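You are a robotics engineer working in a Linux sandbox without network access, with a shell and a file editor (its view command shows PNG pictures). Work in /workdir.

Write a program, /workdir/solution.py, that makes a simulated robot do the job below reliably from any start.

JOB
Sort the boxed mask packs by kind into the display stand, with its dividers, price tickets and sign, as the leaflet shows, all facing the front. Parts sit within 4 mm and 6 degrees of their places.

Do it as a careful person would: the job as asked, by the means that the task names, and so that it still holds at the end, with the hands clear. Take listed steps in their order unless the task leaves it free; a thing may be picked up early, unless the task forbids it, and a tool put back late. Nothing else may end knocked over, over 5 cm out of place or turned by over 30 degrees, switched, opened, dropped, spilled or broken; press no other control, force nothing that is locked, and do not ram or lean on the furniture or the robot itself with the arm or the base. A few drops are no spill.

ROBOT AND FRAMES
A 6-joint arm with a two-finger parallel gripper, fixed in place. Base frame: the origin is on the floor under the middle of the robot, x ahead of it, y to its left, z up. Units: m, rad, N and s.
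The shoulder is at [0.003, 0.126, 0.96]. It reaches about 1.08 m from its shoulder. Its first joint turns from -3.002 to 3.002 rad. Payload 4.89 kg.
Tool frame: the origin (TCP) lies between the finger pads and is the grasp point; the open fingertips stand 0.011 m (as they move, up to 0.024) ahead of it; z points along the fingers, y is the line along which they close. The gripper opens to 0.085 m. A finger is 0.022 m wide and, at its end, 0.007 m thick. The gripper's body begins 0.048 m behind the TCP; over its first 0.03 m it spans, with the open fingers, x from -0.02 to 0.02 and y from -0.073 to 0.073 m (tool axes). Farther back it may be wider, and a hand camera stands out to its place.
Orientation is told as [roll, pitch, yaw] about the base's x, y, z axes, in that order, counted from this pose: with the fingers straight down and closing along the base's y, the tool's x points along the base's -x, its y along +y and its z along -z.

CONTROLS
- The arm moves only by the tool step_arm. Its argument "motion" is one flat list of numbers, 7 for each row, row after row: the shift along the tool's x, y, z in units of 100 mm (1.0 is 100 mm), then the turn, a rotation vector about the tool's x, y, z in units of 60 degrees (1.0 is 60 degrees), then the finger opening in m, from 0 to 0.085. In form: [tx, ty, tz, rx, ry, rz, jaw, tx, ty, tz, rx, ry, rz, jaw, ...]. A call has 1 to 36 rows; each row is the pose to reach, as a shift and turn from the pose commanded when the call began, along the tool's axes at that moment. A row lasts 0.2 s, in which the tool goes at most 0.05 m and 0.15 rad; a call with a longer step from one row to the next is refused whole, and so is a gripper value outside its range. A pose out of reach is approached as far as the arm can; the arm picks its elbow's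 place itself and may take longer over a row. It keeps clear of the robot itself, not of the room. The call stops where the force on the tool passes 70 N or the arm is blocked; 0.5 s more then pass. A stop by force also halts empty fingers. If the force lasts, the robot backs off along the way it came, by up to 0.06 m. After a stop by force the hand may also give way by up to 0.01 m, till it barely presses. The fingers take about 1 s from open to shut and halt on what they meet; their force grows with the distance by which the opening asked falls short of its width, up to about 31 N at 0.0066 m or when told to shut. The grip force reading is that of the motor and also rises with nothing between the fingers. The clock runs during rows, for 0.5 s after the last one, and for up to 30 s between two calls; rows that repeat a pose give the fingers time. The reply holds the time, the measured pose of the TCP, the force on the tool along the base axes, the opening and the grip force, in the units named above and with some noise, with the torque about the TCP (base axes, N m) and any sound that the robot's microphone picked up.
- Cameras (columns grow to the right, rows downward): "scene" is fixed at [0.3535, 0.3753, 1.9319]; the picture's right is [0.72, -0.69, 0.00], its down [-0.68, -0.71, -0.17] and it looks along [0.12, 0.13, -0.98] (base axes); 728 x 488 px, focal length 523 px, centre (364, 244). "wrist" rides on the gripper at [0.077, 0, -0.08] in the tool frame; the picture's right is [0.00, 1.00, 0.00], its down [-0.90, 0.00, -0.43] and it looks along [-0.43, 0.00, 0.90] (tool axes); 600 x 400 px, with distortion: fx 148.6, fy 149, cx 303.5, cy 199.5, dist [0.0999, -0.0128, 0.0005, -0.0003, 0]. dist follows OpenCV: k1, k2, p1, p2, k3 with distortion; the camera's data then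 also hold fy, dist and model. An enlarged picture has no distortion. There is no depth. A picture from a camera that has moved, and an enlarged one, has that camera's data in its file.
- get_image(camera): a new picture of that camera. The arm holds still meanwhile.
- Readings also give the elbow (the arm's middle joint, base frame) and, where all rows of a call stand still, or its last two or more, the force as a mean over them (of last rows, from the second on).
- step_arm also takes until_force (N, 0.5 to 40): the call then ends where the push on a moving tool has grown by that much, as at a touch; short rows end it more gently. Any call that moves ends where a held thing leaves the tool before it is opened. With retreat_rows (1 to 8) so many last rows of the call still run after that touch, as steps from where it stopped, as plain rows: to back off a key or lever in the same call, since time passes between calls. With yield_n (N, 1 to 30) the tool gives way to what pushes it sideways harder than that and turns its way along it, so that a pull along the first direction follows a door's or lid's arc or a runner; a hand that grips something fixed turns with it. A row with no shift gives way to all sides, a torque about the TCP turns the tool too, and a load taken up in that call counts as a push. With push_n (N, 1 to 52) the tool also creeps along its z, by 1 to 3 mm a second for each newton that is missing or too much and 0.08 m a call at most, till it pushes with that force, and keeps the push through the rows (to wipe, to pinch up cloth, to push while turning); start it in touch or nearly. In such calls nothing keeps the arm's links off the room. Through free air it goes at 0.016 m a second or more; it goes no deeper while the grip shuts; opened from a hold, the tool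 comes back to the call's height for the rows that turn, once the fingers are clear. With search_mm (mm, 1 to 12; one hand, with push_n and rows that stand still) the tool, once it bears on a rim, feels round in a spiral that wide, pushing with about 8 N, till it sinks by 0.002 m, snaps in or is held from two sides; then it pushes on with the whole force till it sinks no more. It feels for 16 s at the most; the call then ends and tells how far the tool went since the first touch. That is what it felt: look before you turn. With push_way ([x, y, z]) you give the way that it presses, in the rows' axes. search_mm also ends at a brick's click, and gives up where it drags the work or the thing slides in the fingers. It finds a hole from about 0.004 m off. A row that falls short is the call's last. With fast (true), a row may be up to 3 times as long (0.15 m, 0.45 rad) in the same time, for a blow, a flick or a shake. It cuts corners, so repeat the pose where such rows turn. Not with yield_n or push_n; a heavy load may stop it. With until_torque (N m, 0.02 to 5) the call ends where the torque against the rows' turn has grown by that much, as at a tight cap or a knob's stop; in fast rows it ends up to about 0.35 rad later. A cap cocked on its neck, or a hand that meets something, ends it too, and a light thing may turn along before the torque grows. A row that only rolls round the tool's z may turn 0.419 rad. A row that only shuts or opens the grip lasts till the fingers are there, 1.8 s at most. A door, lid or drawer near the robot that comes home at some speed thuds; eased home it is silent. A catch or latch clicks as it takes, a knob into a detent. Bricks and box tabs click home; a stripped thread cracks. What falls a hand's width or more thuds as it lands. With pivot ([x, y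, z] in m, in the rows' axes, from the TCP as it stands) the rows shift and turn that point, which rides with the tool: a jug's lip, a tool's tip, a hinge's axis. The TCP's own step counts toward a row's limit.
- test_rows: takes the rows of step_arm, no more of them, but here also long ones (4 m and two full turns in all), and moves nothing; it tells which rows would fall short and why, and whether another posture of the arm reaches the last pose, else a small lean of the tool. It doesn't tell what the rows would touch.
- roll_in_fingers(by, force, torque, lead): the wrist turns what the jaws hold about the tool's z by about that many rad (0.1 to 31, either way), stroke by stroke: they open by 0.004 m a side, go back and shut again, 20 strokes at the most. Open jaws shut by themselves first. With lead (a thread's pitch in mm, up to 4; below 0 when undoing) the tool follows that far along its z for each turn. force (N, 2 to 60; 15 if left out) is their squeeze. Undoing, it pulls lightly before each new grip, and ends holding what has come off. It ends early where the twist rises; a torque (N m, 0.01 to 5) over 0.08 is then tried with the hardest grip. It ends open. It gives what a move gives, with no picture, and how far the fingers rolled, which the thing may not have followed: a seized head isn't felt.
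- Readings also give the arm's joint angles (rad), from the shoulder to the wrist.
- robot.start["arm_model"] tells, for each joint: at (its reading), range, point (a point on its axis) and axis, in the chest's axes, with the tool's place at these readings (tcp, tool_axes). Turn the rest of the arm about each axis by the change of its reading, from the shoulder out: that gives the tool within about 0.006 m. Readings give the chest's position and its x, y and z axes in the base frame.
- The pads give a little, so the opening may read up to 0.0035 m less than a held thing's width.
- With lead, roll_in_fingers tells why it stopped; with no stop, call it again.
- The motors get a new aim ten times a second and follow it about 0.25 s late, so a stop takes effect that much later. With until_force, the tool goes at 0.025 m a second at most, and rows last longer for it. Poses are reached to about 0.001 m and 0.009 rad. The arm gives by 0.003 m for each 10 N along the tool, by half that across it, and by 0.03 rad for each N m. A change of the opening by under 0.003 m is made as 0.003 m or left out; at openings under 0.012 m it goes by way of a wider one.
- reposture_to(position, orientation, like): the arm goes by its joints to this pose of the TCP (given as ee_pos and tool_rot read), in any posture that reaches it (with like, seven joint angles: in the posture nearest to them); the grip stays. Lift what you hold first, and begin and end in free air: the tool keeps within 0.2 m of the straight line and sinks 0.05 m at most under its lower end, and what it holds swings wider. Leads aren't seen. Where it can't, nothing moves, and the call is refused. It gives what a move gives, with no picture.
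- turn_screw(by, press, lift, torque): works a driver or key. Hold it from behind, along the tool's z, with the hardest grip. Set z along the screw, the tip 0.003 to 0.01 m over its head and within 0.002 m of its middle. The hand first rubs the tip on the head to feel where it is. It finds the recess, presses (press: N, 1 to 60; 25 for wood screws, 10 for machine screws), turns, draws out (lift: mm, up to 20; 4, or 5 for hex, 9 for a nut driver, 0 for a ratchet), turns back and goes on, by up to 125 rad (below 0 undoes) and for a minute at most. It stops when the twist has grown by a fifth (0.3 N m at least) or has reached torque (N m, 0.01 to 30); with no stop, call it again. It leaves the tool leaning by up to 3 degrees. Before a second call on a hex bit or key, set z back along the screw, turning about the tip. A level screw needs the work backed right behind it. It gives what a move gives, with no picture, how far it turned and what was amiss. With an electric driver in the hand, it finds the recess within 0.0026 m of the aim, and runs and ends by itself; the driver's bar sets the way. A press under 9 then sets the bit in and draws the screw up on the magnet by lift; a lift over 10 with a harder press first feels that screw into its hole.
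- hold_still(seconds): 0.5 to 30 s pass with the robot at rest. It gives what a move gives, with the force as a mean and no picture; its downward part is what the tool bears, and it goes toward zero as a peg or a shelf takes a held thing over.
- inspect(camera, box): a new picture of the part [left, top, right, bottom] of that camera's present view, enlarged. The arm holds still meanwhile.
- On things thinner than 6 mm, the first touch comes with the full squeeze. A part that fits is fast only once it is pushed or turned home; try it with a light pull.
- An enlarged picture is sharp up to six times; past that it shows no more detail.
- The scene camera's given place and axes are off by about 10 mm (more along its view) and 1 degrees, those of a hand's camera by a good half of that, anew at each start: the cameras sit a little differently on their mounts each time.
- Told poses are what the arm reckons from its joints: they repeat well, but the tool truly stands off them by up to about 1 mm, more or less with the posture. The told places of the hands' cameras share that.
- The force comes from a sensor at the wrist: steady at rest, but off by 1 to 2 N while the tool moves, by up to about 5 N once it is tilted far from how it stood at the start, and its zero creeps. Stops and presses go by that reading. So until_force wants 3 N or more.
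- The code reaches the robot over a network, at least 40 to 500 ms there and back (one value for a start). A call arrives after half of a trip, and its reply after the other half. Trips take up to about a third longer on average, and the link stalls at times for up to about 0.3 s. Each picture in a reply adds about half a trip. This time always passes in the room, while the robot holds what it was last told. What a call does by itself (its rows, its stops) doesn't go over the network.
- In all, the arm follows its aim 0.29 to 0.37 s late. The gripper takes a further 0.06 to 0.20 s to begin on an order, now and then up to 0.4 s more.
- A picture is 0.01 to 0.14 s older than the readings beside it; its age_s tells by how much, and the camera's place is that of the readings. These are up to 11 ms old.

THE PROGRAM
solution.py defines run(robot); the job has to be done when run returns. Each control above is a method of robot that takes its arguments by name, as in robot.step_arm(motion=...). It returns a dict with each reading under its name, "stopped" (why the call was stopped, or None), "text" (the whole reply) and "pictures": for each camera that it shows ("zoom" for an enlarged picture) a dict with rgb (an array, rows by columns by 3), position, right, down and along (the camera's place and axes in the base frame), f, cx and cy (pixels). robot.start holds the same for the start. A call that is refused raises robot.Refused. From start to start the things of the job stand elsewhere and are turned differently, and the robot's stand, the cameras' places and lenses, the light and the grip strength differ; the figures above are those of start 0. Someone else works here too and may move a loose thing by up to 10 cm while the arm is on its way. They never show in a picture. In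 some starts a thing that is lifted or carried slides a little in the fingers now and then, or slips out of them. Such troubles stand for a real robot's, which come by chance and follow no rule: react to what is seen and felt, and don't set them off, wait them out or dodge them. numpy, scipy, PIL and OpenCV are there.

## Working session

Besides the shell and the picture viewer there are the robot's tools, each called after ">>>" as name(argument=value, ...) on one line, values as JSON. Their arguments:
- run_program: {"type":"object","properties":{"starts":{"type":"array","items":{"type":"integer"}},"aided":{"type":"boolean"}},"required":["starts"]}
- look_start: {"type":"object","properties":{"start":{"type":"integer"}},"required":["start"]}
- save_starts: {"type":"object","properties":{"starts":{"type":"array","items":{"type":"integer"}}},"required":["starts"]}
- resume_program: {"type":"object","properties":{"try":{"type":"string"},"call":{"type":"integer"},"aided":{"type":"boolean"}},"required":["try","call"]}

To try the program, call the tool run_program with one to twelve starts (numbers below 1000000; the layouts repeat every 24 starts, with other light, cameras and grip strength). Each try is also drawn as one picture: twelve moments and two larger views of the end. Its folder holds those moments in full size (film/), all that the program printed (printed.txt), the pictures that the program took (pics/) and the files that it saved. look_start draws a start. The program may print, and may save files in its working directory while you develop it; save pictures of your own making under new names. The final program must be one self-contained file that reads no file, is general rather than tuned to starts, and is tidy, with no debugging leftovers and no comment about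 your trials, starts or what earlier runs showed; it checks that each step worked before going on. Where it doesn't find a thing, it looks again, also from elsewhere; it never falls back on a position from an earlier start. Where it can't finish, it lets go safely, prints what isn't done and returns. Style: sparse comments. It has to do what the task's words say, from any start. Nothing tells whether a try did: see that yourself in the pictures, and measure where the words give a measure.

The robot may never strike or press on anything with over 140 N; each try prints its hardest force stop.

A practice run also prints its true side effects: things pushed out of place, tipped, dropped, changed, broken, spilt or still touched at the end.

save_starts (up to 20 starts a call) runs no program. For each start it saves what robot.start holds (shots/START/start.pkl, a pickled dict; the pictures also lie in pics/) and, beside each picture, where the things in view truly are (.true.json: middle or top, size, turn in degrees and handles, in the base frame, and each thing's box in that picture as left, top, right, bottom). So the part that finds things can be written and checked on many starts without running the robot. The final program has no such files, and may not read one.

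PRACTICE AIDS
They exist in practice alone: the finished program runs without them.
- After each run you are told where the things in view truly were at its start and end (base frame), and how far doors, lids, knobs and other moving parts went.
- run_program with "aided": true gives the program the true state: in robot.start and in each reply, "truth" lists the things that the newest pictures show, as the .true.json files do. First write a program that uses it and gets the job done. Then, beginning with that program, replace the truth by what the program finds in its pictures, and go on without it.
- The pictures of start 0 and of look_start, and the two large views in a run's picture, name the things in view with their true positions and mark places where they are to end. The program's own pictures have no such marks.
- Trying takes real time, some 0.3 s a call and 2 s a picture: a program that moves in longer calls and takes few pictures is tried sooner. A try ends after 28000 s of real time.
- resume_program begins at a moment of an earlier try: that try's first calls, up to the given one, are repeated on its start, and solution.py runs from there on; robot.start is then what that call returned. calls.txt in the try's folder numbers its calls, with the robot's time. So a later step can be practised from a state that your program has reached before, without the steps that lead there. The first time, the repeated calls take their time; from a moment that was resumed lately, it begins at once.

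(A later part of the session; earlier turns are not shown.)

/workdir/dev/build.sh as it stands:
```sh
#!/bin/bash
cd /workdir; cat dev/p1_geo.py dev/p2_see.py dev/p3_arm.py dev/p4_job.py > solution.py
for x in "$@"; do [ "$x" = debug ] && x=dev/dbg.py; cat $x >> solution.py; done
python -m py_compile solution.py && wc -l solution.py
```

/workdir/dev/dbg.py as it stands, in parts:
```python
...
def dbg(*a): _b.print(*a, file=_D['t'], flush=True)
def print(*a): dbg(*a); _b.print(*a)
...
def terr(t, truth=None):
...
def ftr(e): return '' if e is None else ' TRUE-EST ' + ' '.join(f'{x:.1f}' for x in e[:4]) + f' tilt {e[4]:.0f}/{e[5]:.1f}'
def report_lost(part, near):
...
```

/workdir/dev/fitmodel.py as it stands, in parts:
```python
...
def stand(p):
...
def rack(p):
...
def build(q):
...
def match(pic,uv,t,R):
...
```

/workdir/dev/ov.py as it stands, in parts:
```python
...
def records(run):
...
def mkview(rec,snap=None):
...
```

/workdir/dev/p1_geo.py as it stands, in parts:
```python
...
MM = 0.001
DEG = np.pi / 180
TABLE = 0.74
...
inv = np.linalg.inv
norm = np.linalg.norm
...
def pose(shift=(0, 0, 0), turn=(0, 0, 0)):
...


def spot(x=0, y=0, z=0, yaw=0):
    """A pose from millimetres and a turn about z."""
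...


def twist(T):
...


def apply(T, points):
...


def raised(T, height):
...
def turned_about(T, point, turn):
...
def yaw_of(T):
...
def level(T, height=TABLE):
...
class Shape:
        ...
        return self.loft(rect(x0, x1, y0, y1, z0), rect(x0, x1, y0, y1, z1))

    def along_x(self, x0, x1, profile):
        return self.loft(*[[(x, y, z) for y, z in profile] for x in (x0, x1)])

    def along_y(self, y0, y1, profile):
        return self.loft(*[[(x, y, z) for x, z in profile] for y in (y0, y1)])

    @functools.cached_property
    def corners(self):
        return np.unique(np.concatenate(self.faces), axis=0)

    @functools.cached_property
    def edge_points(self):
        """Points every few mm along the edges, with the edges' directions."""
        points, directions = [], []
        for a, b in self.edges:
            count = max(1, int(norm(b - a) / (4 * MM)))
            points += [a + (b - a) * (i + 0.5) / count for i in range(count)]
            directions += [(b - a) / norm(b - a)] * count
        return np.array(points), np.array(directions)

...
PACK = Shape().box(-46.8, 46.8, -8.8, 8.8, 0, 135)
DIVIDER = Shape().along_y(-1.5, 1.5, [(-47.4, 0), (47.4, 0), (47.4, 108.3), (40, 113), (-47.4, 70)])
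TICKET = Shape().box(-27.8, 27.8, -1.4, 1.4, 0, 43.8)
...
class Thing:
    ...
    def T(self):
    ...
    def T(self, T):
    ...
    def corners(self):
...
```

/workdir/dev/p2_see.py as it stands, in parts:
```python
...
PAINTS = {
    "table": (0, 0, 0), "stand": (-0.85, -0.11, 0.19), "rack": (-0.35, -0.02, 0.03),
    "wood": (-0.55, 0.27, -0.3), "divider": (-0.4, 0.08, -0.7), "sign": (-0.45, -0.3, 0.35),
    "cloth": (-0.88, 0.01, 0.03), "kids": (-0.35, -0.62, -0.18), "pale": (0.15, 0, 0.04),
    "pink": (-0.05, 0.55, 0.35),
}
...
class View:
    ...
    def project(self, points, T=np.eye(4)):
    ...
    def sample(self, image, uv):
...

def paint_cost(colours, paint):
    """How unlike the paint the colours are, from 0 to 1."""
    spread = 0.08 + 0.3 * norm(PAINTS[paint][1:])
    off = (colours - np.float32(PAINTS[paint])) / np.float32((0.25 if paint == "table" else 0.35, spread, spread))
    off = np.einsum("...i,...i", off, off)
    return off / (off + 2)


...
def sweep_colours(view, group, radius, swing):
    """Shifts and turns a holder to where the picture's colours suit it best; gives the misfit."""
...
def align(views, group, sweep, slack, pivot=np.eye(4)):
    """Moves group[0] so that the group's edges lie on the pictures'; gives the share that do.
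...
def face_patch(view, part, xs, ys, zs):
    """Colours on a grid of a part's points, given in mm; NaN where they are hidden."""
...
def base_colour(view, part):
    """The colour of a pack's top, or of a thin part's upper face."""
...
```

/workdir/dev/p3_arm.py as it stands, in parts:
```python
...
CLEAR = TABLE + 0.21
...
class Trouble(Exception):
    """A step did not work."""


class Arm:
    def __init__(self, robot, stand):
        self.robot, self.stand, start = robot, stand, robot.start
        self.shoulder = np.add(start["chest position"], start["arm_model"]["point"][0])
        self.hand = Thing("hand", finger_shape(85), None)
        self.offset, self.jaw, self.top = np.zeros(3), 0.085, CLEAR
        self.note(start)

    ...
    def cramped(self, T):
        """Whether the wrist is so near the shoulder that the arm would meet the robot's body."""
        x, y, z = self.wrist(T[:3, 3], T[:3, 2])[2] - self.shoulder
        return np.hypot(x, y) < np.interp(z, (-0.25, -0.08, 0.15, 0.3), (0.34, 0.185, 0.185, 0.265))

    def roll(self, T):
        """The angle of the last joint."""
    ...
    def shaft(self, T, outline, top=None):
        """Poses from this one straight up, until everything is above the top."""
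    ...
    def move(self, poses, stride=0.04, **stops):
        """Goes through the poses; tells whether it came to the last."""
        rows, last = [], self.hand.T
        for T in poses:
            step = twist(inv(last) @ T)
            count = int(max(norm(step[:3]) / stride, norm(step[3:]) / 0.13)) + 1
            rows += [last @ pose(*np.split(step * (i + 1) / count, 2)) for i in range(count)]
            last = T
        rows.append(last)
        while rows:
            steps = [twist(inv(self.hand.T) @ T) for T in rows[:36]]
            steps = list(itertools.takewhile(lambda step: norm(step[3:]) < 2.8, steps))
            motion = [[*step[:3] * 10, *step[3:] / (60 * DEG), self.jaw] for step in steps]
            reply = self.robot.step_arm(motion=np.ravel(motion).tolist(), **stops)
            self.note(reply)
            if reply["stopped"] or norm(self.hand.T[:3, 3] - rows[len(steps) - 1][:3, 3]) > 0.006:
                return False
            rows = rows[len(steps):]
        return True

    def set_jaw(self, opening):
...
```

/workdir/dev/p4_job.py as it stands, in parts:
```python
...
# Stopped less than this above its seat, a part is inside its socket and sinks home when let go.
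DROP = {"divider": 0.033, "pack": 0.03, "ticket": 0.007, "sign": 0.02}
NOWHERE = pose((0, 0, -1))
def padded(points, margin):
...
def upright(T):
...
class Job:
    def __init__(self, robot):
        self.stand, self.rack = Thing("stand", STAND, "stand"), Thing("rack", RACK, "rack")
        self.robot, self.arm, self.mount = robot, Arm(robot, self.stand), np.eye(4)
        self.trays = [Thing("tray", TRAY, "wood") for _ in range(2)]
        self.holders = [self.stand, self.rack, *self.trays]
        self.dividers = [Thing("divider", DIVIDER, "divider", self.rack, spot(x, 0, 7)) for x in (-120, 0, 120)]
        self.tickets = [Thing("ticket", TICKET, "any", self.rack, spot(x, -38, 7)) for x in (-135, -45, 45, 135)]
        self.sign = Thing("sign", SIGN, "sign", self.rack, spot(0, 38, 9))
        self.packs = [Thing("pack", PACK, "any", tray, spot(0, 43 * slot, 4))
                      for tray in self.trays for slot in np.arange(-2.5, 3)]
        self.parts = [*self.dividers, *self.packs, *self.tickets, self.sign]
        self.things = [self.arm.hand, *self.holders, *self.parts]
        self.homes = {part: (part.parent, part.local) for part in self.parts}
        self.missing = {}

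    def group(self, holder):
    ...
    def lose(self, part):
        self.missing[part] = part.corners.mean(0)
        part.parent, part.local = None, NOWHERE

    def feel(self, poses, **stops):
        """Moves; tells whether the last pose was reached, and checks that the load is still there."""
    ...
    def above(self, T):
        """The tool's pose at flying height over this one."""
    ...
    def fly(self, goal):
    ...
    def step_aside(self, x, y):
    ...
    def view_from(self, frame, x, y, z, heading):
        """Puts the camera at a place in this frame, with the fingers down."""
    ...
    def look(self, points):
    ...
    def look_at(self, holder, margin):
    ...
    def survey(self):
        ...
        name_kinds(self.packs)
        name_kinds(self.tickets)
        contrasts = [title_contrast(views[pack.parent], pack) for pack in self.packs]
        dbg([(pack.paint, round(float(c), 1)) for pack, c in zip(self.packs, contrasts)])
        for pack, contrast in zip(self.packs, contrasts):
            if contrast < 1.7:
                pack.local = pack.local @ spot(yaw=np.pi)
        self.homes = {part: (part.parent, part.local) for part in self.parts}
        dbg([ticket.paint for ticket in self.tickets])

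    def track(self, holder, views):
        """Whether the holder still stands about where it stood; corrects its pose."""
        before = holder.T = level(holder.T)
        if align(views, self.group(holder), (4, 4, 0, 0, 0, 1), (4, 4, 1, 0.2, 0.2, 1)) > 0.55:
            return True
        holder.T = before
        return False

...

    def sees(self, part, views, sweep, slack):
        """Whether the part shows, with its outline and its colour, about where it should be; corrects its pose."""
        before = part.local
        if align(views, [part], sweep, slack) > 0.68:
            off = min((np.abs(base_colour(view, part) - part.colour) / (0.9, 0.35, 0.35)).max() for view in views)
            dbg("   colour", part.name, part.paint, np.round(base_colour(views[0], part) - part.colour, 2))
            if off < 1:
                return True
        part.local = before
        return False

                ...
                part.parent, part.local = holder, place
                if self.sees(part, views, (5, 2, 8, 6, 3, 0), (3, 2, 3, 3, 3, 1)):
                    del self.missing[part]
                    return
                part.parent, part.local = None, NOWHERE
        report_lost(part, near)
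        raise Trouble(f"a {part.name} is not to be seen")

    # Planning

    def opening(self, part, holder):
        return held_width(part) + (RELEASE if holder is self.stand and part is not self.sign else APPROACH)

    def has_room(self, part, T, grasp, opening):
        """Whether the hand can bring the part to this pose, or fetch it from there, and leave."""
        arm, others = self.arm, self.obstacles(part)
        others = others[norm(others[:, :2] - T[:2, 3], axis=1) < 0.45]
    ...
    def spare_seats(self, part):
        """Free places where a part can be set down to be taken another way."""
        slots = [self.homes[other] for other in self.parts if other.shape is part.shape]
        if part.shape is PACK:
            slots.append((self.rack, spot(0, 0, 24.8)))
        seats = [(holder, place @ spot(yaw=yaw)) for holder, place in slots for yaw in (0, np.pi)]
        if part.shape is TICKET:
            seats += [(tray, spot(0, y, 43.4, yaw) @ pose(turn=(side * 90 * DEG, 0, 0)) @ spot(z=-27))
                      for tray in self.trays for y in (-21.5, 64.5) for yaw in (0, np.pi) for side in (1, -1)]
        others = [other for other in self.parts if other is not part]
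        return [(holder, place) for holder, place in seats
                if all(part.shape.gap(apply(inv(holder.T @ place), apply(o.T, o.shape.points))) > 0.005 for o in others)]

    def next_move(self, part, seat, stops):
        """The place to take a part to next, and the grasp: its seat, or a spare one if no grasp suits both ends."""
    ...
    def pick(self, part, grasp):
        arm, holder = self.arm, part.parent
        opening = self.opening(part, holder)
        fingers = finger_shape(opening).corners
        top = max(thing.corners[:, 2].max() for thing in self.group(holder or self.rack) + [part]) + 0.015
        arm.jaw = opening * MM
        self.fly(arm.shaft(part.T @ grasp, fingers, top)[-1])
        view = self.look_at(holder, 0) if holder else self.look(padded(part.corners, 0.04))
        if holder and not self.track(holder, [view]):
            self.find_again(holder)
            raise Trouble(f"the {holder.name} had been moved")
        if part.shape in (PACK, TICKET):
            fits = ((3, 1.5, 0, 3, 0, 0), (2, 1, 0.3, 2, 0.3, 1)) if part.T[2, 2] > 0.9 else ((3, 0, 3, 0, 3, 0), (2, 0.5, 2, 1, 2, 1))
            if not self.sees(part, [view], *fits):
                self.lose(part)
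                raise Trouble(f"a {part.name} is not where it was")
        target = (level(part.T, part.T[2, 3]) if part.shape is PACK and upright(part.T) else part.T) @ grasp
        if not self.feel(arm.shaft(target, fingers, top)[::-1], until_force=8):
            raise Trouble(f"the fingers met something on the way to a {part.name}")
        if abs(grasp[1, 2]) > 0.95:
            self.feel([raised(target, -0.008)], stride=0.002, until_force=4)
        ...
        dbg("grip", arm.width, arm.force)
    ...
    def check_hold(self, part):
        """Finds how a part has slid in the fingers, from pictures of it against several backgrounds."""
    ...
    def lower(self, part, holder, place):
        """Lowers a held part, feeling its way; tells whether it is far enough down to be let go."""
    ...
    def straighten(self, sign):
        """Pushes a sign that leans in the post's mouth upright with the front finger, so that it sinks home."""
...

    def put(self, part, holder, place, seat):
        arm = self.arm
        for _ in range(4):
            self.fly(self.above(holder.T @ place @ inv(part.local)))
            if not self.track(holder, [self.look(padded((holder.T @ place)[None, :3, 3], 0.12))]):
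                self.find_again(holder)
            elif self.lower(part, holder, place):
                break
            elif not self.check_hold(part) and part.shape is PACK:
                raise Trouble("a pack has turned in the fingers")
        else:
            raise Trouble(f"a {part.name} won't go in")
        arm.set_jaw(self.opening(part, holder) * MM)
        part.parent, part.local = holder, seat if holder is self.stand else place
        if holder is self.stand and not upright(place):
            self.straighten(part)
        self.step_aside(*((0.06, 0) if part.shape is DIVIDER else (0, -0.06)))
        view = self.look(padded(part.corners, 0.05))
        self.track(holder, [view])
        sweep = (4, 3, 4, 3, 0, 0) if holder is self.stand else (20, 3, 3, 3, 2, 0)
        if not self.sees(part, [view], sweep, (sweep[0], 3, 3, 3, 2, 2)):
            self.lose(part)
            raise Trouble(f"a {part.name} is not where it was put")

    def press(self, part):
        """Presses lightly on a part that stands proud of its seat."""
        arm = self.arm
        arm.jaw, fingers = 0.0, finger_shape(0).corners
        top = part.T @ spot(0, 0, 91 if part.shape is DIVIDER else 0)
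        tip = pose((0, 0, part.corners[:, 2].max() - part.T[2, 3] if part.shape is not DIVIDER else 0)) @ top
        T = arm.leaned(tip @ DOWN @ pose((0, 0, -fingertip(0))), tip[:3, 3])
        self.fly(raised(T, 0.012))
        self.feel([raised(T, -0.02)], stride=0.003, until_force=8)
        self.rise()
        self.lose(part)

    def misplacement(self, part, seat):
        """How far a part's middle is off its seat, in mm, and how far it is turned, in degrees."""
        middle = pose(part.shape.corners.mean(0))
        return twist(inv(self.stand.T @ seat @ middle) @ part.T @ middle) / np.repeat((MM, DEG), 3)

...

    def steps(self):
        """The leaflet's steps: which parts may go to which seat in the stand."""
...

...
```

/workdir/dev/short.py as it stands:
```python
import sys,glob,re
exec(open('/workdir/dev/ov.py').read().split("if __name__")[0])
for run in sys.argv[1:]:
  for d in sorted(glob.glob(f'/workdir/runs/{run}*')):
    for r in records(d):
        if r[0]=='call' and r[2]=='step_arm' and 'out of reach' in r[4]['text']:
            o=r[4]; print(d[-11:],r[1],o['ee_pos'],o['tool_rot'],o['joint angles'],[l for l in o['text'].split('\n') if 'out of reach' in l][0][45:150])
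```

View /workdir/tmp/a.png

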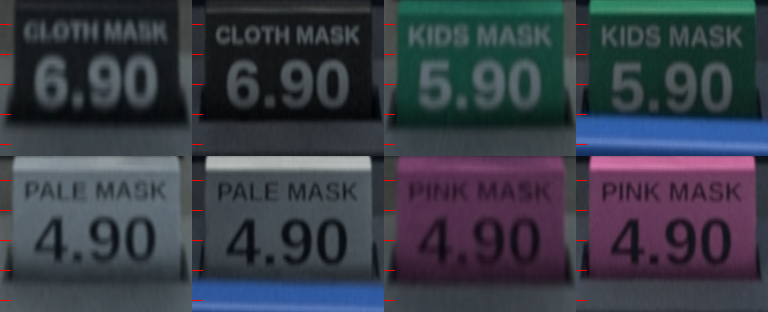

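```bash
cd /workdir && cp dev/p*.py dev/old/ && cat >> dev/p2_see.py <<'E'


def print_bands(view, ticket):
    """How busy the side of a ticket that faces the camera is at its foot, its middle and its head."""
    side = np.sign(apply(inv(ticket.T), view.T[:3, 3])[1])
    face = np.log(face_patch(view, ticket, np.arange(-19, 19, 0.5), [side * 1.4], np.arange(44))[0].mean(2) + 8)
    busy = np.std(gaussian_filter1d(face, 1.5, axis=0) - gaussian_filter1d(face, 14, axis=0), axis=0)
    return side, np.array([busy[5:9].mean(), busy[19:26].mean(), busy[35:39].mean()])


def read_ticket(views, ticket):
    """Turns a tumbled ticket's pose so that it agrees with its print: a price, with a title above it."""
    readings = [print_bands(view, ticket) for view in views]
    readings = [reading for reading in readings if np.isfinite(reading[1][1])]
    if not readings:
        return
    side, (foot, middle, head) = min(readings, key=lambda reading: np.isnan(reading[1]).sum())
    dbg("   print", side, np.round([foot, middle, head], 3))
    if (middle > 0.06) != (side < 0):
        ticket.local = ticket.local @ spot(yaw=np.pi)
    foot, head = np.nan_to_num([foot, head], nan=0.25 * middle)
    if middle > 0.06 and foot > head:
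        ticket.local = turned_about(ticket.local, apply(ticket.local, TICKET.middle), np.pi * ticket.local[:3, 1])


class Ground:
    """Heights of the things' tops round a place on the table."""

    def __init__(self, things, place):
        self.origin, heights = place[:2] - 0.5, np.full((500, 500), TABLE, np.float32)
        faces = [apply(thing.T, face) for thing in things for face in thing.shape.faces]
        for face in sorted(faces, key=lambda face: face[:, 2].max()):
            cv2.fillConvexPoly(heights, self.cells(face).astype(np.int32), face[:, 2].max())
        self.heights = cv2.erode(heights, np.ones((3, 3)))

    def cells(self, points):
        return ((points[..., :2] - self.origin) / 0.002 + 0.5).astype(int)

    def rise(self, points):
        """How far each set of points has to be raised to rest on the ground."""
        cells = self.cells(points)
        return (self.heights[cells[..., 1], cells[..., 0]] - points[..., 2]).max(-1)


def lying_turns(shape):
    """The ways in which a flat part may lie or lean; steeply it leans on one of its edges."""
    even = len(shape.corners) == 8
    for slope, ways, spins in ((0, 1, 24), (14, 8, 24), (30, 8, 24), (48, 24, 4), (68, 24, 4), (88, 24, 4)):
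        for way, spin, side in itertools.product(range(ways), range(spins // (1 + even)), (1,) if even else (1, -1)):
            turn = Rotation.from_euler("xzxz", (side * 90, 360 * spin / spins, slope, 360 * way / ways), degrees=True)
            yield pose(turn=turn.as_rotvec()) @ pose(-shape.middle)


def lying_poses(views, part, ground, frame, radius):
    """Resting poses round the frame's origin in which the part's colour fills its outline, the likeliest first."""
    shape = part.shape
    step = np.ptp(shape.corners, axis=0)[::2].min() / 9
    steps = np.arange(-radius, radius, step)
    places = apply(frame, [(x, y, 0) for x in steps for y in steps if np.hypot(x, y) < radius])
    points, directions = shape.edge_points
    rim = np.flatnonzero((points[:, 1] > 0) & (np.abs(directions[:, 1]) < 0.5))
    rim = rim[::len(rim) // 20]
    inward = np.cross(directions[rim], (0, 0.8 * step, 0))
    inward *= np.sign((inward * (shape.middle - points[rim])).sum(1, keepdims=True))
    body = np.r_[shape.corners, shape.points[::len(shape.points) // 50]]
    found = []
    for turn in lying_turns(shape):
        turn = pose(turn=(0, 0, yaw_of(frame))) @ turn
        places[:, 2] += ground.rise(places[:, None] + apply(turn, body))
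        face = points[rim] * (1, np.sign(turn[2, 1]), 1)
        probes = places[:, None, None] + apply(turn, [face + inward, face - inward])
        score = 0
        for view in views:
            inside, outside = np.moveaxis(view.sample(view.colours, view.project(probes)), 1, 0)
            mean = inside.mean(1, keepdims=True)
            edge = 1 - likeness(inside, outside, (0.1, 0.06, 0.06))
            score += (edge * likeness(inside, mean, (0.25, 0.15, 0.15))).mean(1) * likeness(mean, part.colour, (1.2, 0.4, 0.4))[:, 0]
        found.append((score.max(), pose(places[score.argmax()]) @ turn))
    return [T for _, T in sorted(found, key=lambda entry: -entry[0])]
E
python - <<'E'
import re
p='/workdir/dev/p2_see.py'; s=open(p).read()
s=s.replace('''def paint_cost(colours, paint):
    """How unlike the paint the colours are, from 0 to 1."""
    spread = 0.08 + 0.3 * norm(PAINTS[paint][1:])
    off = (colours - np.float32(PAINTS[paint])) / np.float32((0.25 if paint == "table" else 0.35, spread, spread))
    off = np.einsum("...i,...i", off, off)
    return off / (off + 2)
''','''def likeness(colours, others, spread):
    off = (colours - np.float32(others)) / np.float32(spread)
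    return 1 / (1 + np.einsum("...i,...i", off, off))


def paint_cost(colours, paint):
    """How unlike the paint the colours are, from 0 to 1."""
    spread = 0.113 + 0.424 * norm(PAINTS[paint][1:])
    return 1 - likeness(colours, PAINTS[paint], (0.354 if paint == "table" else 0.495, spread, spread))
''')
open(p,'w').write(s)
p='/workdir/dev/p1_geo.py'; s=open(p).read()
s=s.replace('''    @functools.cached_property
    def edge_points(self):''','''    @functools.cached_property
    def middle(self):
        return (self.corners.min(0) + self.corners.max(0)) / 2

    @functools.cached_property
    def edge_points(self):''')
open(p,'w').write(s)
p='/workdir/dev/p3_arm.py'; s=open(p).read()
s=s.replace('''        self.offset, self.jaw, self.top = np.zeros(3), 0.085, CLEAR
''','''        self.offset, self.jaw, self.top, self.berth = np.zeros(3), 0.085, CLEAR, 0.0
''')
s=s.replace('''        return np.hypot(x, y) < np.interp(z, (-0.25, -0.08, 0.15, 0.3), (0.34, 0.185, 0.185, 0.265))
''','''        least = np.interp(z, (-0.25, -0.08, 0.15, 0.2, 0.3, 0.4), (0.34, 0.185, 0.185, 0.228, 0.272, 0.295))
        return np.hypot(x, y) < least + self.berth
''')
s=s.replace('''            if reply["stopped"] or norm(self.hand.T[:3, 3] - rows[len(steps) - 1][:3, 3]) > 0.006:
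                return False
            rows = rows[len(steps):]
        return True
''','''            short = norm(self.hand.T[:3, 3] - rows[len(steps) - 1][:3, 3]) > 0.005
            if short and "robot's body" in reply["text"]:
                self.berth += 0.015
            if reply["stopped"] or short and (len(rows) == 1 or "out of reach" in reply["text"]):
                return False
            rows = rows[len(steps) - short:]
        return True
''')
open(p,'w').write(s)
E
```

```text
(no output)
```

```bash
cd /workdir && python - <<'E'
p='/workdir/dev/p3_arm.py'; s=open(p).read()
s=s.replace('''short and (len(rows) == 1 or "out of reach" in reply["text"])''','''short and (stops or len(rows) == 1 or "out of reach" in reply["text"])''')
open(p,'w').write(s)

p='/workdir/dev/p4_job.py'; s=open(p).read()
def sub(a,b,new):
    global s
    i=s.index(a); j=s.index(b,i) if b else len(s)
    s=s[:i]+new+s[j:]
def rep(a,b):
    global s
    assert s.count(a)==1,a
    s=s.replace(a,b)
rep('''DROP = {"divider": 0.033, "pack": 0.03,''','''DROP = {"divider": 0.018, "pack": 0.02,''')
rep('''        self.homes = {part: (part.parent, part.local) for part in self.parts}
        self.missing = {}
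''','''        self.slots = {part: (part.parent, part.local) for part in self.parts}
        self.rests, self.missing, self.tumbled = {}, {}, set()
''')
rep('''        self.missing[part] = part.corners.mean(0)
''','''        self.missing[part] = part.corners.mean(0) * (1, 1, 0) + (0, 0, TABLE)
''')
rep('''        self.homes = {part: (part.parent, part.local) for part in self.parts}
        dbg([ticket''','''        dbg([ticket''')
rep('''slots = [self.homes[other] for''','''slots = [self.slots[other] for''')
sub('    def sees(self','    # Planning','''    def match(self, part, views, sweep, slack, coloured=True):
        """Fits a part's pose to the pictures; gives the share of its outline that shows, or 0 if the colour is wrong."""
        share = align(views, [part], sweep, slack, pose(part.shape.middle))
        alike = max(likeness(base_colour(view, part), part.colour, (1.2, 0.5, 0.5)) for view in views)
        dbg("   colour", part.name, part.paint, round(float(alike), 2)) if share > 0.6 else None
        return share if alike > 0.4 or not coloured else 0.0

    def find_part(self, part, seat, radius):
        """Looks for a part that is not where it should be: in its seat, where it last stood, or lying about."""
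        near, views = self.missing[part], []
        frame = pose(near, (0, 0, yaw_of(self.stand.T)))
        for x, y, heading in ((0.9, 0, 180), (-0.9, 0, 0), (0, -1, 90)):
            self.view_from(frame, x * radius / MM, y * radius / MM, 260 + radius / MM, heading)
            views.append(self.look(padded(np.array([near, near + (0, 0, part.shape.corners[:, 2].max())]), radius)))
        for view in views:
            view.things = self.holders + self.parts
        found = [(0.0, None, NOWHERE)]
        for holder, place in ((self.stand, seat), self.rests.get(part, self.slots[part])):
            if holder is None or norm((holder.T @ place)[:2, 3] - near[:2]) > 0.1:
                continue
            self.track(holder, views)
            for height in (0, 0.014, 0.028) if holder is self.stand and part.shape is not TICKET else (0,):
                part.parent, part.local = holder, raised(place, height)
                share = self.match(part, views, (5, 3, 7, 6, 4, 0), (3, 3, 3, 3, 3, 1))
                found.append((share + 0.05 - height, holder, part.local))
        part.parent, part.local = None, NOWHERE
        if max(share for share, *_ in found) < 0.85:
            ground = Ground([thing for thing in self.holders + self.parts if thing is not part], near)
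            for part.local in lying_poses(views, part, ground, frame, radius)[:15]:
                self.match(part, views, (4, 4, 4, 10, 10, 10), (5, 5, 5, 12, 12, 12))
                share = self.match(part, views, (1, 1, 1, 2, 2, 2), (3, 3, 3, 5, 5, 5))
                rise = ground.rise(apply(part.T, part.shape.points))
                found.append((share - 5 * abs(rise), None, raised(part.T, rise if abs(rise) < 0.004 else 0)))
        share, part.parent, part.local = max(found, key=lambda entry: entry[0])
        dbg("   found", round(share, 2), part.parent and part.parent.name, np.round(twist(inv(self.rack.T) @ part.T @ pose(part.shape.middle)) / np.repeat((MM, DEG), 3)), ftr(terr(part)))
        report_lost(part, near)
        if share < 0.68:
            part.parent, part.local = None, NOWHERE
            raise Trouble(f"a {part.name} is not to be seen")
        del self.missing[part]
        if part.shape is TICKET and (part.parent is None or part in self.tumbled):
            self.tumbled.add(part)
            read_ticket(views, part)

''')
sub('    def track(self','    def match(self','''    def stays(self, holder, views):
        """Whether the holder still stands about where it stood; corrects its pose."""
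        before = holder.T = level(holder.T)
        if align(views, self.group(holder), (4, 4, 0, 0, 0, 1), (4, 4, 1, 0.2, 0.2, 1)) > 0.55:
            return True
        holder.T = before
        return False

    def track(self, holder, views):
        """Makes sure of a holder's pose; if it isn't there, looks for it and ends the present step."""
        if self.stays(holder, views):
            return
        for station in ((0, -160, 420, 90), (0, -160, 400, 90), (130, -40, 420, 180), (-130, -40, 420, 0)):
            self.view_from(holder.T, *station)
            holder.T = level(holder.T)
            sweep_colours(self.look_at(holder, 0.09), self.group(holder), 0.13, 36 * DEG)
            view = self.look_at(holder, 0.01)
            align([view], self.group(holder), (8, 8, 0, 0, 0, 2), (10, 10, 1, 0.2, 0.2, 3))
            if self.stays(holder, [view]):
                raise Moved(f"the {holder.name} had to be looked for")
        raise Trouble(f"the {holder.name} can't be found")

''')
sub('        if holder and not self.track(holder, [view]):','        if abs(grasp[1, 2]) > 0.95:','''        if holder:
            self.track(holder, [view])
        if part.shape in (PACK, TICKET):
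            fits = ((3, 1.5, 0, 3, 0, 0), (2, 1, 0.3, 2, 0.3, 1)) if part.T[2, 2] > 0.9 else ((3, 0, 3, 0, 3, 0), (2, 0.5, 2, 1, 2, 1))
            if align([view], [part], *fits) < 0.68:
                self.lose(part)
                raise Trouble(f"a {part.name} is not where it was")
        target = (level(part.T, part.T[2, 3]) if part.shape is PACK and upright(part.T) else part.T) @ grasp
        if not self.feel(arm.shaft(target, fingers, top)[::-1], until_force=8):
            self.lose(part)
            raise Trouble(f"the fingers met something on the way to a {part.name}")
''')
rep('''        arm, holder = self.arm, part.parent
''','''        arm, holder = self.arm, part.parent
        self.rests[part] = holder, part.local
''')
sub('    def put(self','    def steps(self','''    def put(self, part, holder, place, seat):
        arm = self.arm
        for _ in range(3):
            self.fly(self.above(holder.T @ place @ inv(part.local)))
            try:
                self.track(holder, [self.look(padded((holder.T @ place)[None, :3, 3], 0.12))])
            except Moved:
                continue
            if self.lower(part, holder, place):
                break
            if not self.check_hold(part) and part.shape is PACK:
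                raise Trouble("a pack has turned in the fingers")
        else:
            raise Trouble(f"a {part.name} won't go in")
        arm.set_jaw(self.opening(part, holder) * MM)
        part.parent, part.local = self.rests[part] = holder, seat if holder is self.stand else place
        if holder is self.stand and not upright(place):
            self.straighten(part)
        self.step_aside(*((0.06, 0) if part.shape is DIVIDER else (0, -0.06)))
        view = self.look(padded(part.corners, 0.05))
        self.stays(holder, [view])
        sweep = (4, 3, 4, 3, 0, 0) if holder is self.stand else (20, 3, 3, 3, 2, 0)
        if self.match(part, [view], sweep, (sweep[0], 3, 3, 3, 2, 2)) < 0.68 or holder is self.stand and not self.seated(part, seat):
            self.lose(part)
            raise Trouble(f"a {part.name} is not where it was put")
        if part in self.tumbled:
            read_ticket([view], part)

    def put_aside(self, part, seat):
        """Sets a held part down on the rack, to be taken afresh."""
        place = spot(0, 0, 24.8) if part.shape is PACK else self.slots[part][1]
        ways = [place @ spot(yaw=yaw) for yaw in (0, np.pi)]
        self.put(part, self.rack, min(ways, key=lambda way: abs(self.arm.roll(self.rack.T @ way @ inv(part.local)))), seat)

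    def seated(self, part, seat):
        middle = pose(part.shape.middle)
        off = twist(inv(self.stand.T @ seat @ middle) @ part.T @ middle) / np.repeat((MM, DEG), 3)
        dbg("   off", np.round(off, 1)) if np.abs(off[:3]).max() < 50 else None
        return (np.abs(off) < (4, 4, 5, 6, 6, 6)).all()

    def transfer(self, part, seat):
        """Works on a part until it is seen on its seat; tells whether it is."""
        radii = [0.12, 0.16, 0.24]
        searches = 0
        for _ in range(20):
            try:
                if part.parent is self.arm.hand:
                    self.put_aside(part, seat)
                elif part in self.missing:
                    if searches == len(radii):
                        break
                    searches += 1
                    self.find_part(part, seat, radii[searches - 1])
                    searches = 0
                elif self.seated(part, seat):
                    part.parent, part.local = self.stand, seat
                    return True
                elif move := self.next_move(part, seat, 0) or self.next_move(part, seat, 3):
                    holder, place, grasp = move
                    dbg("===", part.name, part.paint, holder.name, np.round(place[:3, 3] * 1000), "grasp", np.round(grasp[:3, 2], 2), round(grasp[0, 0], 1))
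                    self.pick(part, grasp)
                    self.put(part, holder, place, seat)
                else:
                    print(f"there is no way to take hold of a {part.name}")
                    break
            except (Trouble, self.robot.Refused) as trouble:
                print(trouble)
        return False

''')
open(p,'w').write(s)
p='/workdir/dev/p3_arm.py'; s=open(p).read()
s=s.replace('''    """A step did not work."""
''','''    """A step did not work."""


class Moved(Trouble):
    """A holder has been found anew."""
''')
open(p,'w').write(s)
E
cat dev/t_plan.py; cat dev/x_grip.py | head -30
```

```text
import pickle,time,sys
exec(''.join(open(f'/workdir/dev/{p}.py').read() for p in ('p1_geo','p2_see','p3_arm','p4_job')))
def dbg(*a): pass
L=pickle.load(open('dev/layouts.pkl','rb'))
def mk(s):
    class R: start=pickle.load(open(f'shots/{s}/start.pkl','rb'))
    j=Job(R)
    for h,(c,y) in zip(j.holders,L[s]): h.T=pose((c[0],c[1],TABLE),(0,0,y*DEG))
    for p,k in zip(j.packs+j.tickets,'kids cloth pale cloth kids cloth pink pale kids pink pale pink kids pink cloth pale'.split()): p.paint=k
    for i in (3,7): j.packs[i].local=j.packs[i].local@spot(yaw=np.pi)
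    return j
def route(j,p,seat):
    o=''
    for _ in range(4):
        m=j.next_move(p,seat,0) or j.next_move(p,seat,2)
        if m is None: return o+'!!'
        h,pl,g=m
        o+=(('L' if g[0,0]<0 else 'R')+'%d'%round(-np.arcsin(g[0,2])/0.15)) if p.name!='ticket' else ('F' if g[1,0]<0 or g[2,0]>0.9 else 'B')+'%d'%round(np.arctan2(g[1,2],-g[2,2])/DEG)
        if h is j.stand: return o+('' if upright(pl) else '/%d'%round(np.arccos(pl[2,2])/DEG))
        o+='>'+h.name[0]+'>'; p.parent,p.local=h,pl
    return o+'??'
if __name__=='__main__':
  for s in map(int,sys.argv[1:]) if sys.argv[1:] else range(24):
    j=mk(s); o=f'{s}: '; t0=time.time(); seats={}
    for parts,seat in j.steps():
        parts=sorted((p for p in parts if p not in seats),key=lambda part: (part.local[0, 0] > 0, -norm(part.T[:2, 3])))
        p=next((p for p in parts if j.next_move(p,seat,0)),parts[0]); seats[p]=seat
        r=route(j,p,seat)
        if r not in ('L0','R0','F9'): o+=p.name[0]+(str(j.packs.index(p)) if p in j.packs else '')+r+' '
        p.parent,p.local=j.stand,seat
    print(o,f'{time.time()-t0:.0f}s')

def _run(robot):
    j=Job(robot); a=j.arm
    j.stand.T=pose((0.5207,0.5520,TABLE),(0,0,-0.7783)); j.trays[0].T=pose((0.2436,0.7159,TABLE),(0,0,-0.5423)); j.trays[1].T=pose((0.7258,0.2625,TABLE),(0,0,-0.8277)); j.rack.T=pose((0.39,0.4136,TABLE),(0,0,-0.7286))
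    j.mount=pose((0.0003,0.005,0.0069),(-0.0054,0.0022,-0.0005))
    p=j.packs[7]; g=grasps(p)[0]; a.jaw=0.03
    j.fly(raised(p.T@g,0.05)); v=j.look_at(p.parent,0.01); j.track(p.parent,v); a.move([level(p.T,p.T[2,3])@g],until_force=8)
    for w in (19,18,17.5,17,16.5,16,15.5,15,14,13):
        o=robot.step_arm(motion=[0,0,0,0,0,0,w/1000]*2); print(w,o['gripper_width'],o['gripper_force'],o['contact_force'])
        if w in (19,16.5,15): j.look(p.corners[p.corners[:,2]>0.8])
        a.set_jaw(0.026)
    a.set_jaw(0.016); p.move_to(a.hand); T=a.hand.T; a.move([raised(T,0.15)]); j.look(p.corners); print(robot.hold_still(seconds=1)['text'])
    a.move([raised(T,0.04)]); a.move([raised(T,-0.004)],stride=0.003,until_force=8); print(a.force,a.hand.T[2,3]-T[2,3]); j.look(p.corners)
```

```bash
cd /workdir && cat > dev/x_drop.py <<'E'

_rng = np.random.default_rng(int(_time.time() * 1000) % 100000); _done = set(); _pk0, _lw0 = Job.pick, Job.lower
_WOBBLE = True
def _drop(self, part):
    a = self.arm; a.move([pose(_rng.normal(0, 0.002, 3)) @ a.hand.T @ pose(turn=_rng.normal(0, 0.03, 3))])
    a.set_jaw(0.075); self.lose(part); raise Trouble(f"DROPPED {part.paint}")
def _pick(self, part, grasp):
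    _pk0(self, part, grasp)
    if part in _done: return
    if part.shape is TICKET:
        if part.paint != 'kids': _done.add(part); _drop(self, part)
    else:
        _done.add(part)
        if _WOBBLE and _rng.random() < (0.35 if part.shape is PACK else 0.6):
            t = _rng.choice((-1, 1)) * _rng.uniform(3, 6) * DEG; dbg('WOBBLE', round(t / DEG, 1))
            part.local = pose((0, 0, -0.005)) @ turned_about(part.local, (0, 0, 0.008), (0, t, 0))
def _lower(self, part, holder, place):
    if part.shape is TICKET and part not in _done:
        _done.add(part); _drop(self, part)
    return _lw0(self, part, holder, place)
Job.pick, Job.lower = _pick, _lower
E
dev/build.sh debug dev/x_drop.py && python dev/t_plan.py 0 5 6 17 22 23 && cat > tmp/t1.py <<'E'
import sys; sys.argv=['x']; sys.path.insert(0,'/workdir/dev')
from ov import *
import time
def dbg(*a): print(*a)
V={}
for r in records('017_start12'):
    if r[0]=='view' and r[1] in (57,58,59,60): V[r[1]]=r
v,th=mkview(V[57]); p=th[22]; p.colour=base_colour(v,p); t0=time.time()
g=Ground(th[1:22],p.T[:3,3]); P=lying_poses([v,v,v],p,g,level(p.T),0.12); print(time.time()-t0,len(P),np.round(twist(inv(p.T)@P[0]),3))
read_ticket([v],p)
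E
python tmp/t1.py
```

```text
1423 solution.py
0: p3L-1 p5L3 p1R3 p4R2 p8R1 sR3/8  3s
5: p5R1  1s
6:  1s
17: p5R5 p1R1 p3L-1>t>R3 p4L3 p8R1 sR2  3s
22: p5R2 p1R2 sL5/6  2s
23:  1sTraceback (most recent call last):
  File "/workdir/tmp/t1.py", line 9, in <module>
    g=Ground(th[1:22],p.T[:3,3]); P=lying_poses([v,v,v],p,g,level(p.T),0.12); print(time.time()-t0,len(P),np.round(twist(inv(p.T)@P[0]),3))
                                    ~~~~~~~~~~~^^^^^^^^^^^^^^^^^^^^^^^^^^^^^
  File "<string>", line 674, in lying_poses
  File "<string>", line 657, in lying_turns
  File "scipy/spatial/transform/_rotation.pyx", line 1413, in scipy.spatial.transform._rotation.Rotation.from_euler
ValueError: Expected axis specification to be a non-empty string of upto 3 characters, got xzxz
```

```bash
cd /workdir && python - <<'E'
p='/workdir/dev/p2_see.py'; s=open(p).read()
s=s.replace('''            turn = Rotation.from_euler("xzxz", (side * 90, 360 * spin / spins, slope, 360 * way / ways), degrees=True)
            yield pose(turn=turn.as_rotvec()) @ pose(-shape.middle)
''','''            turn = Rotation.from_euler("zxz", (360 * spin / spins, slope, 360 * way / ways), degrees=True)
            yield pose(turn=turn.as_rotvec()) @ pose(turn=(side * 90 * DEG, 0, 0)) @ pose(-shape.middle)
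''')
open(p,'w').write(s)
E
python tmp/t1.py && dev/build.sh debug dev/x_drop.py
```

```text
5.496943950653076 348 [ 2.000e-03 -9.000e-03  5.400e-02 -0.000e+00 -3.138e+00 -5.200e-02]Traceback (most recent call last):
  File "/workdir/tmp/t1.py", line 10, in <module>
    read_ticket([v],p)
    ~~~~~~~~~~~^^^^^^^
  File "<string>", line 625, in read_ticket
NameError: name 'dbg' is not defined
```

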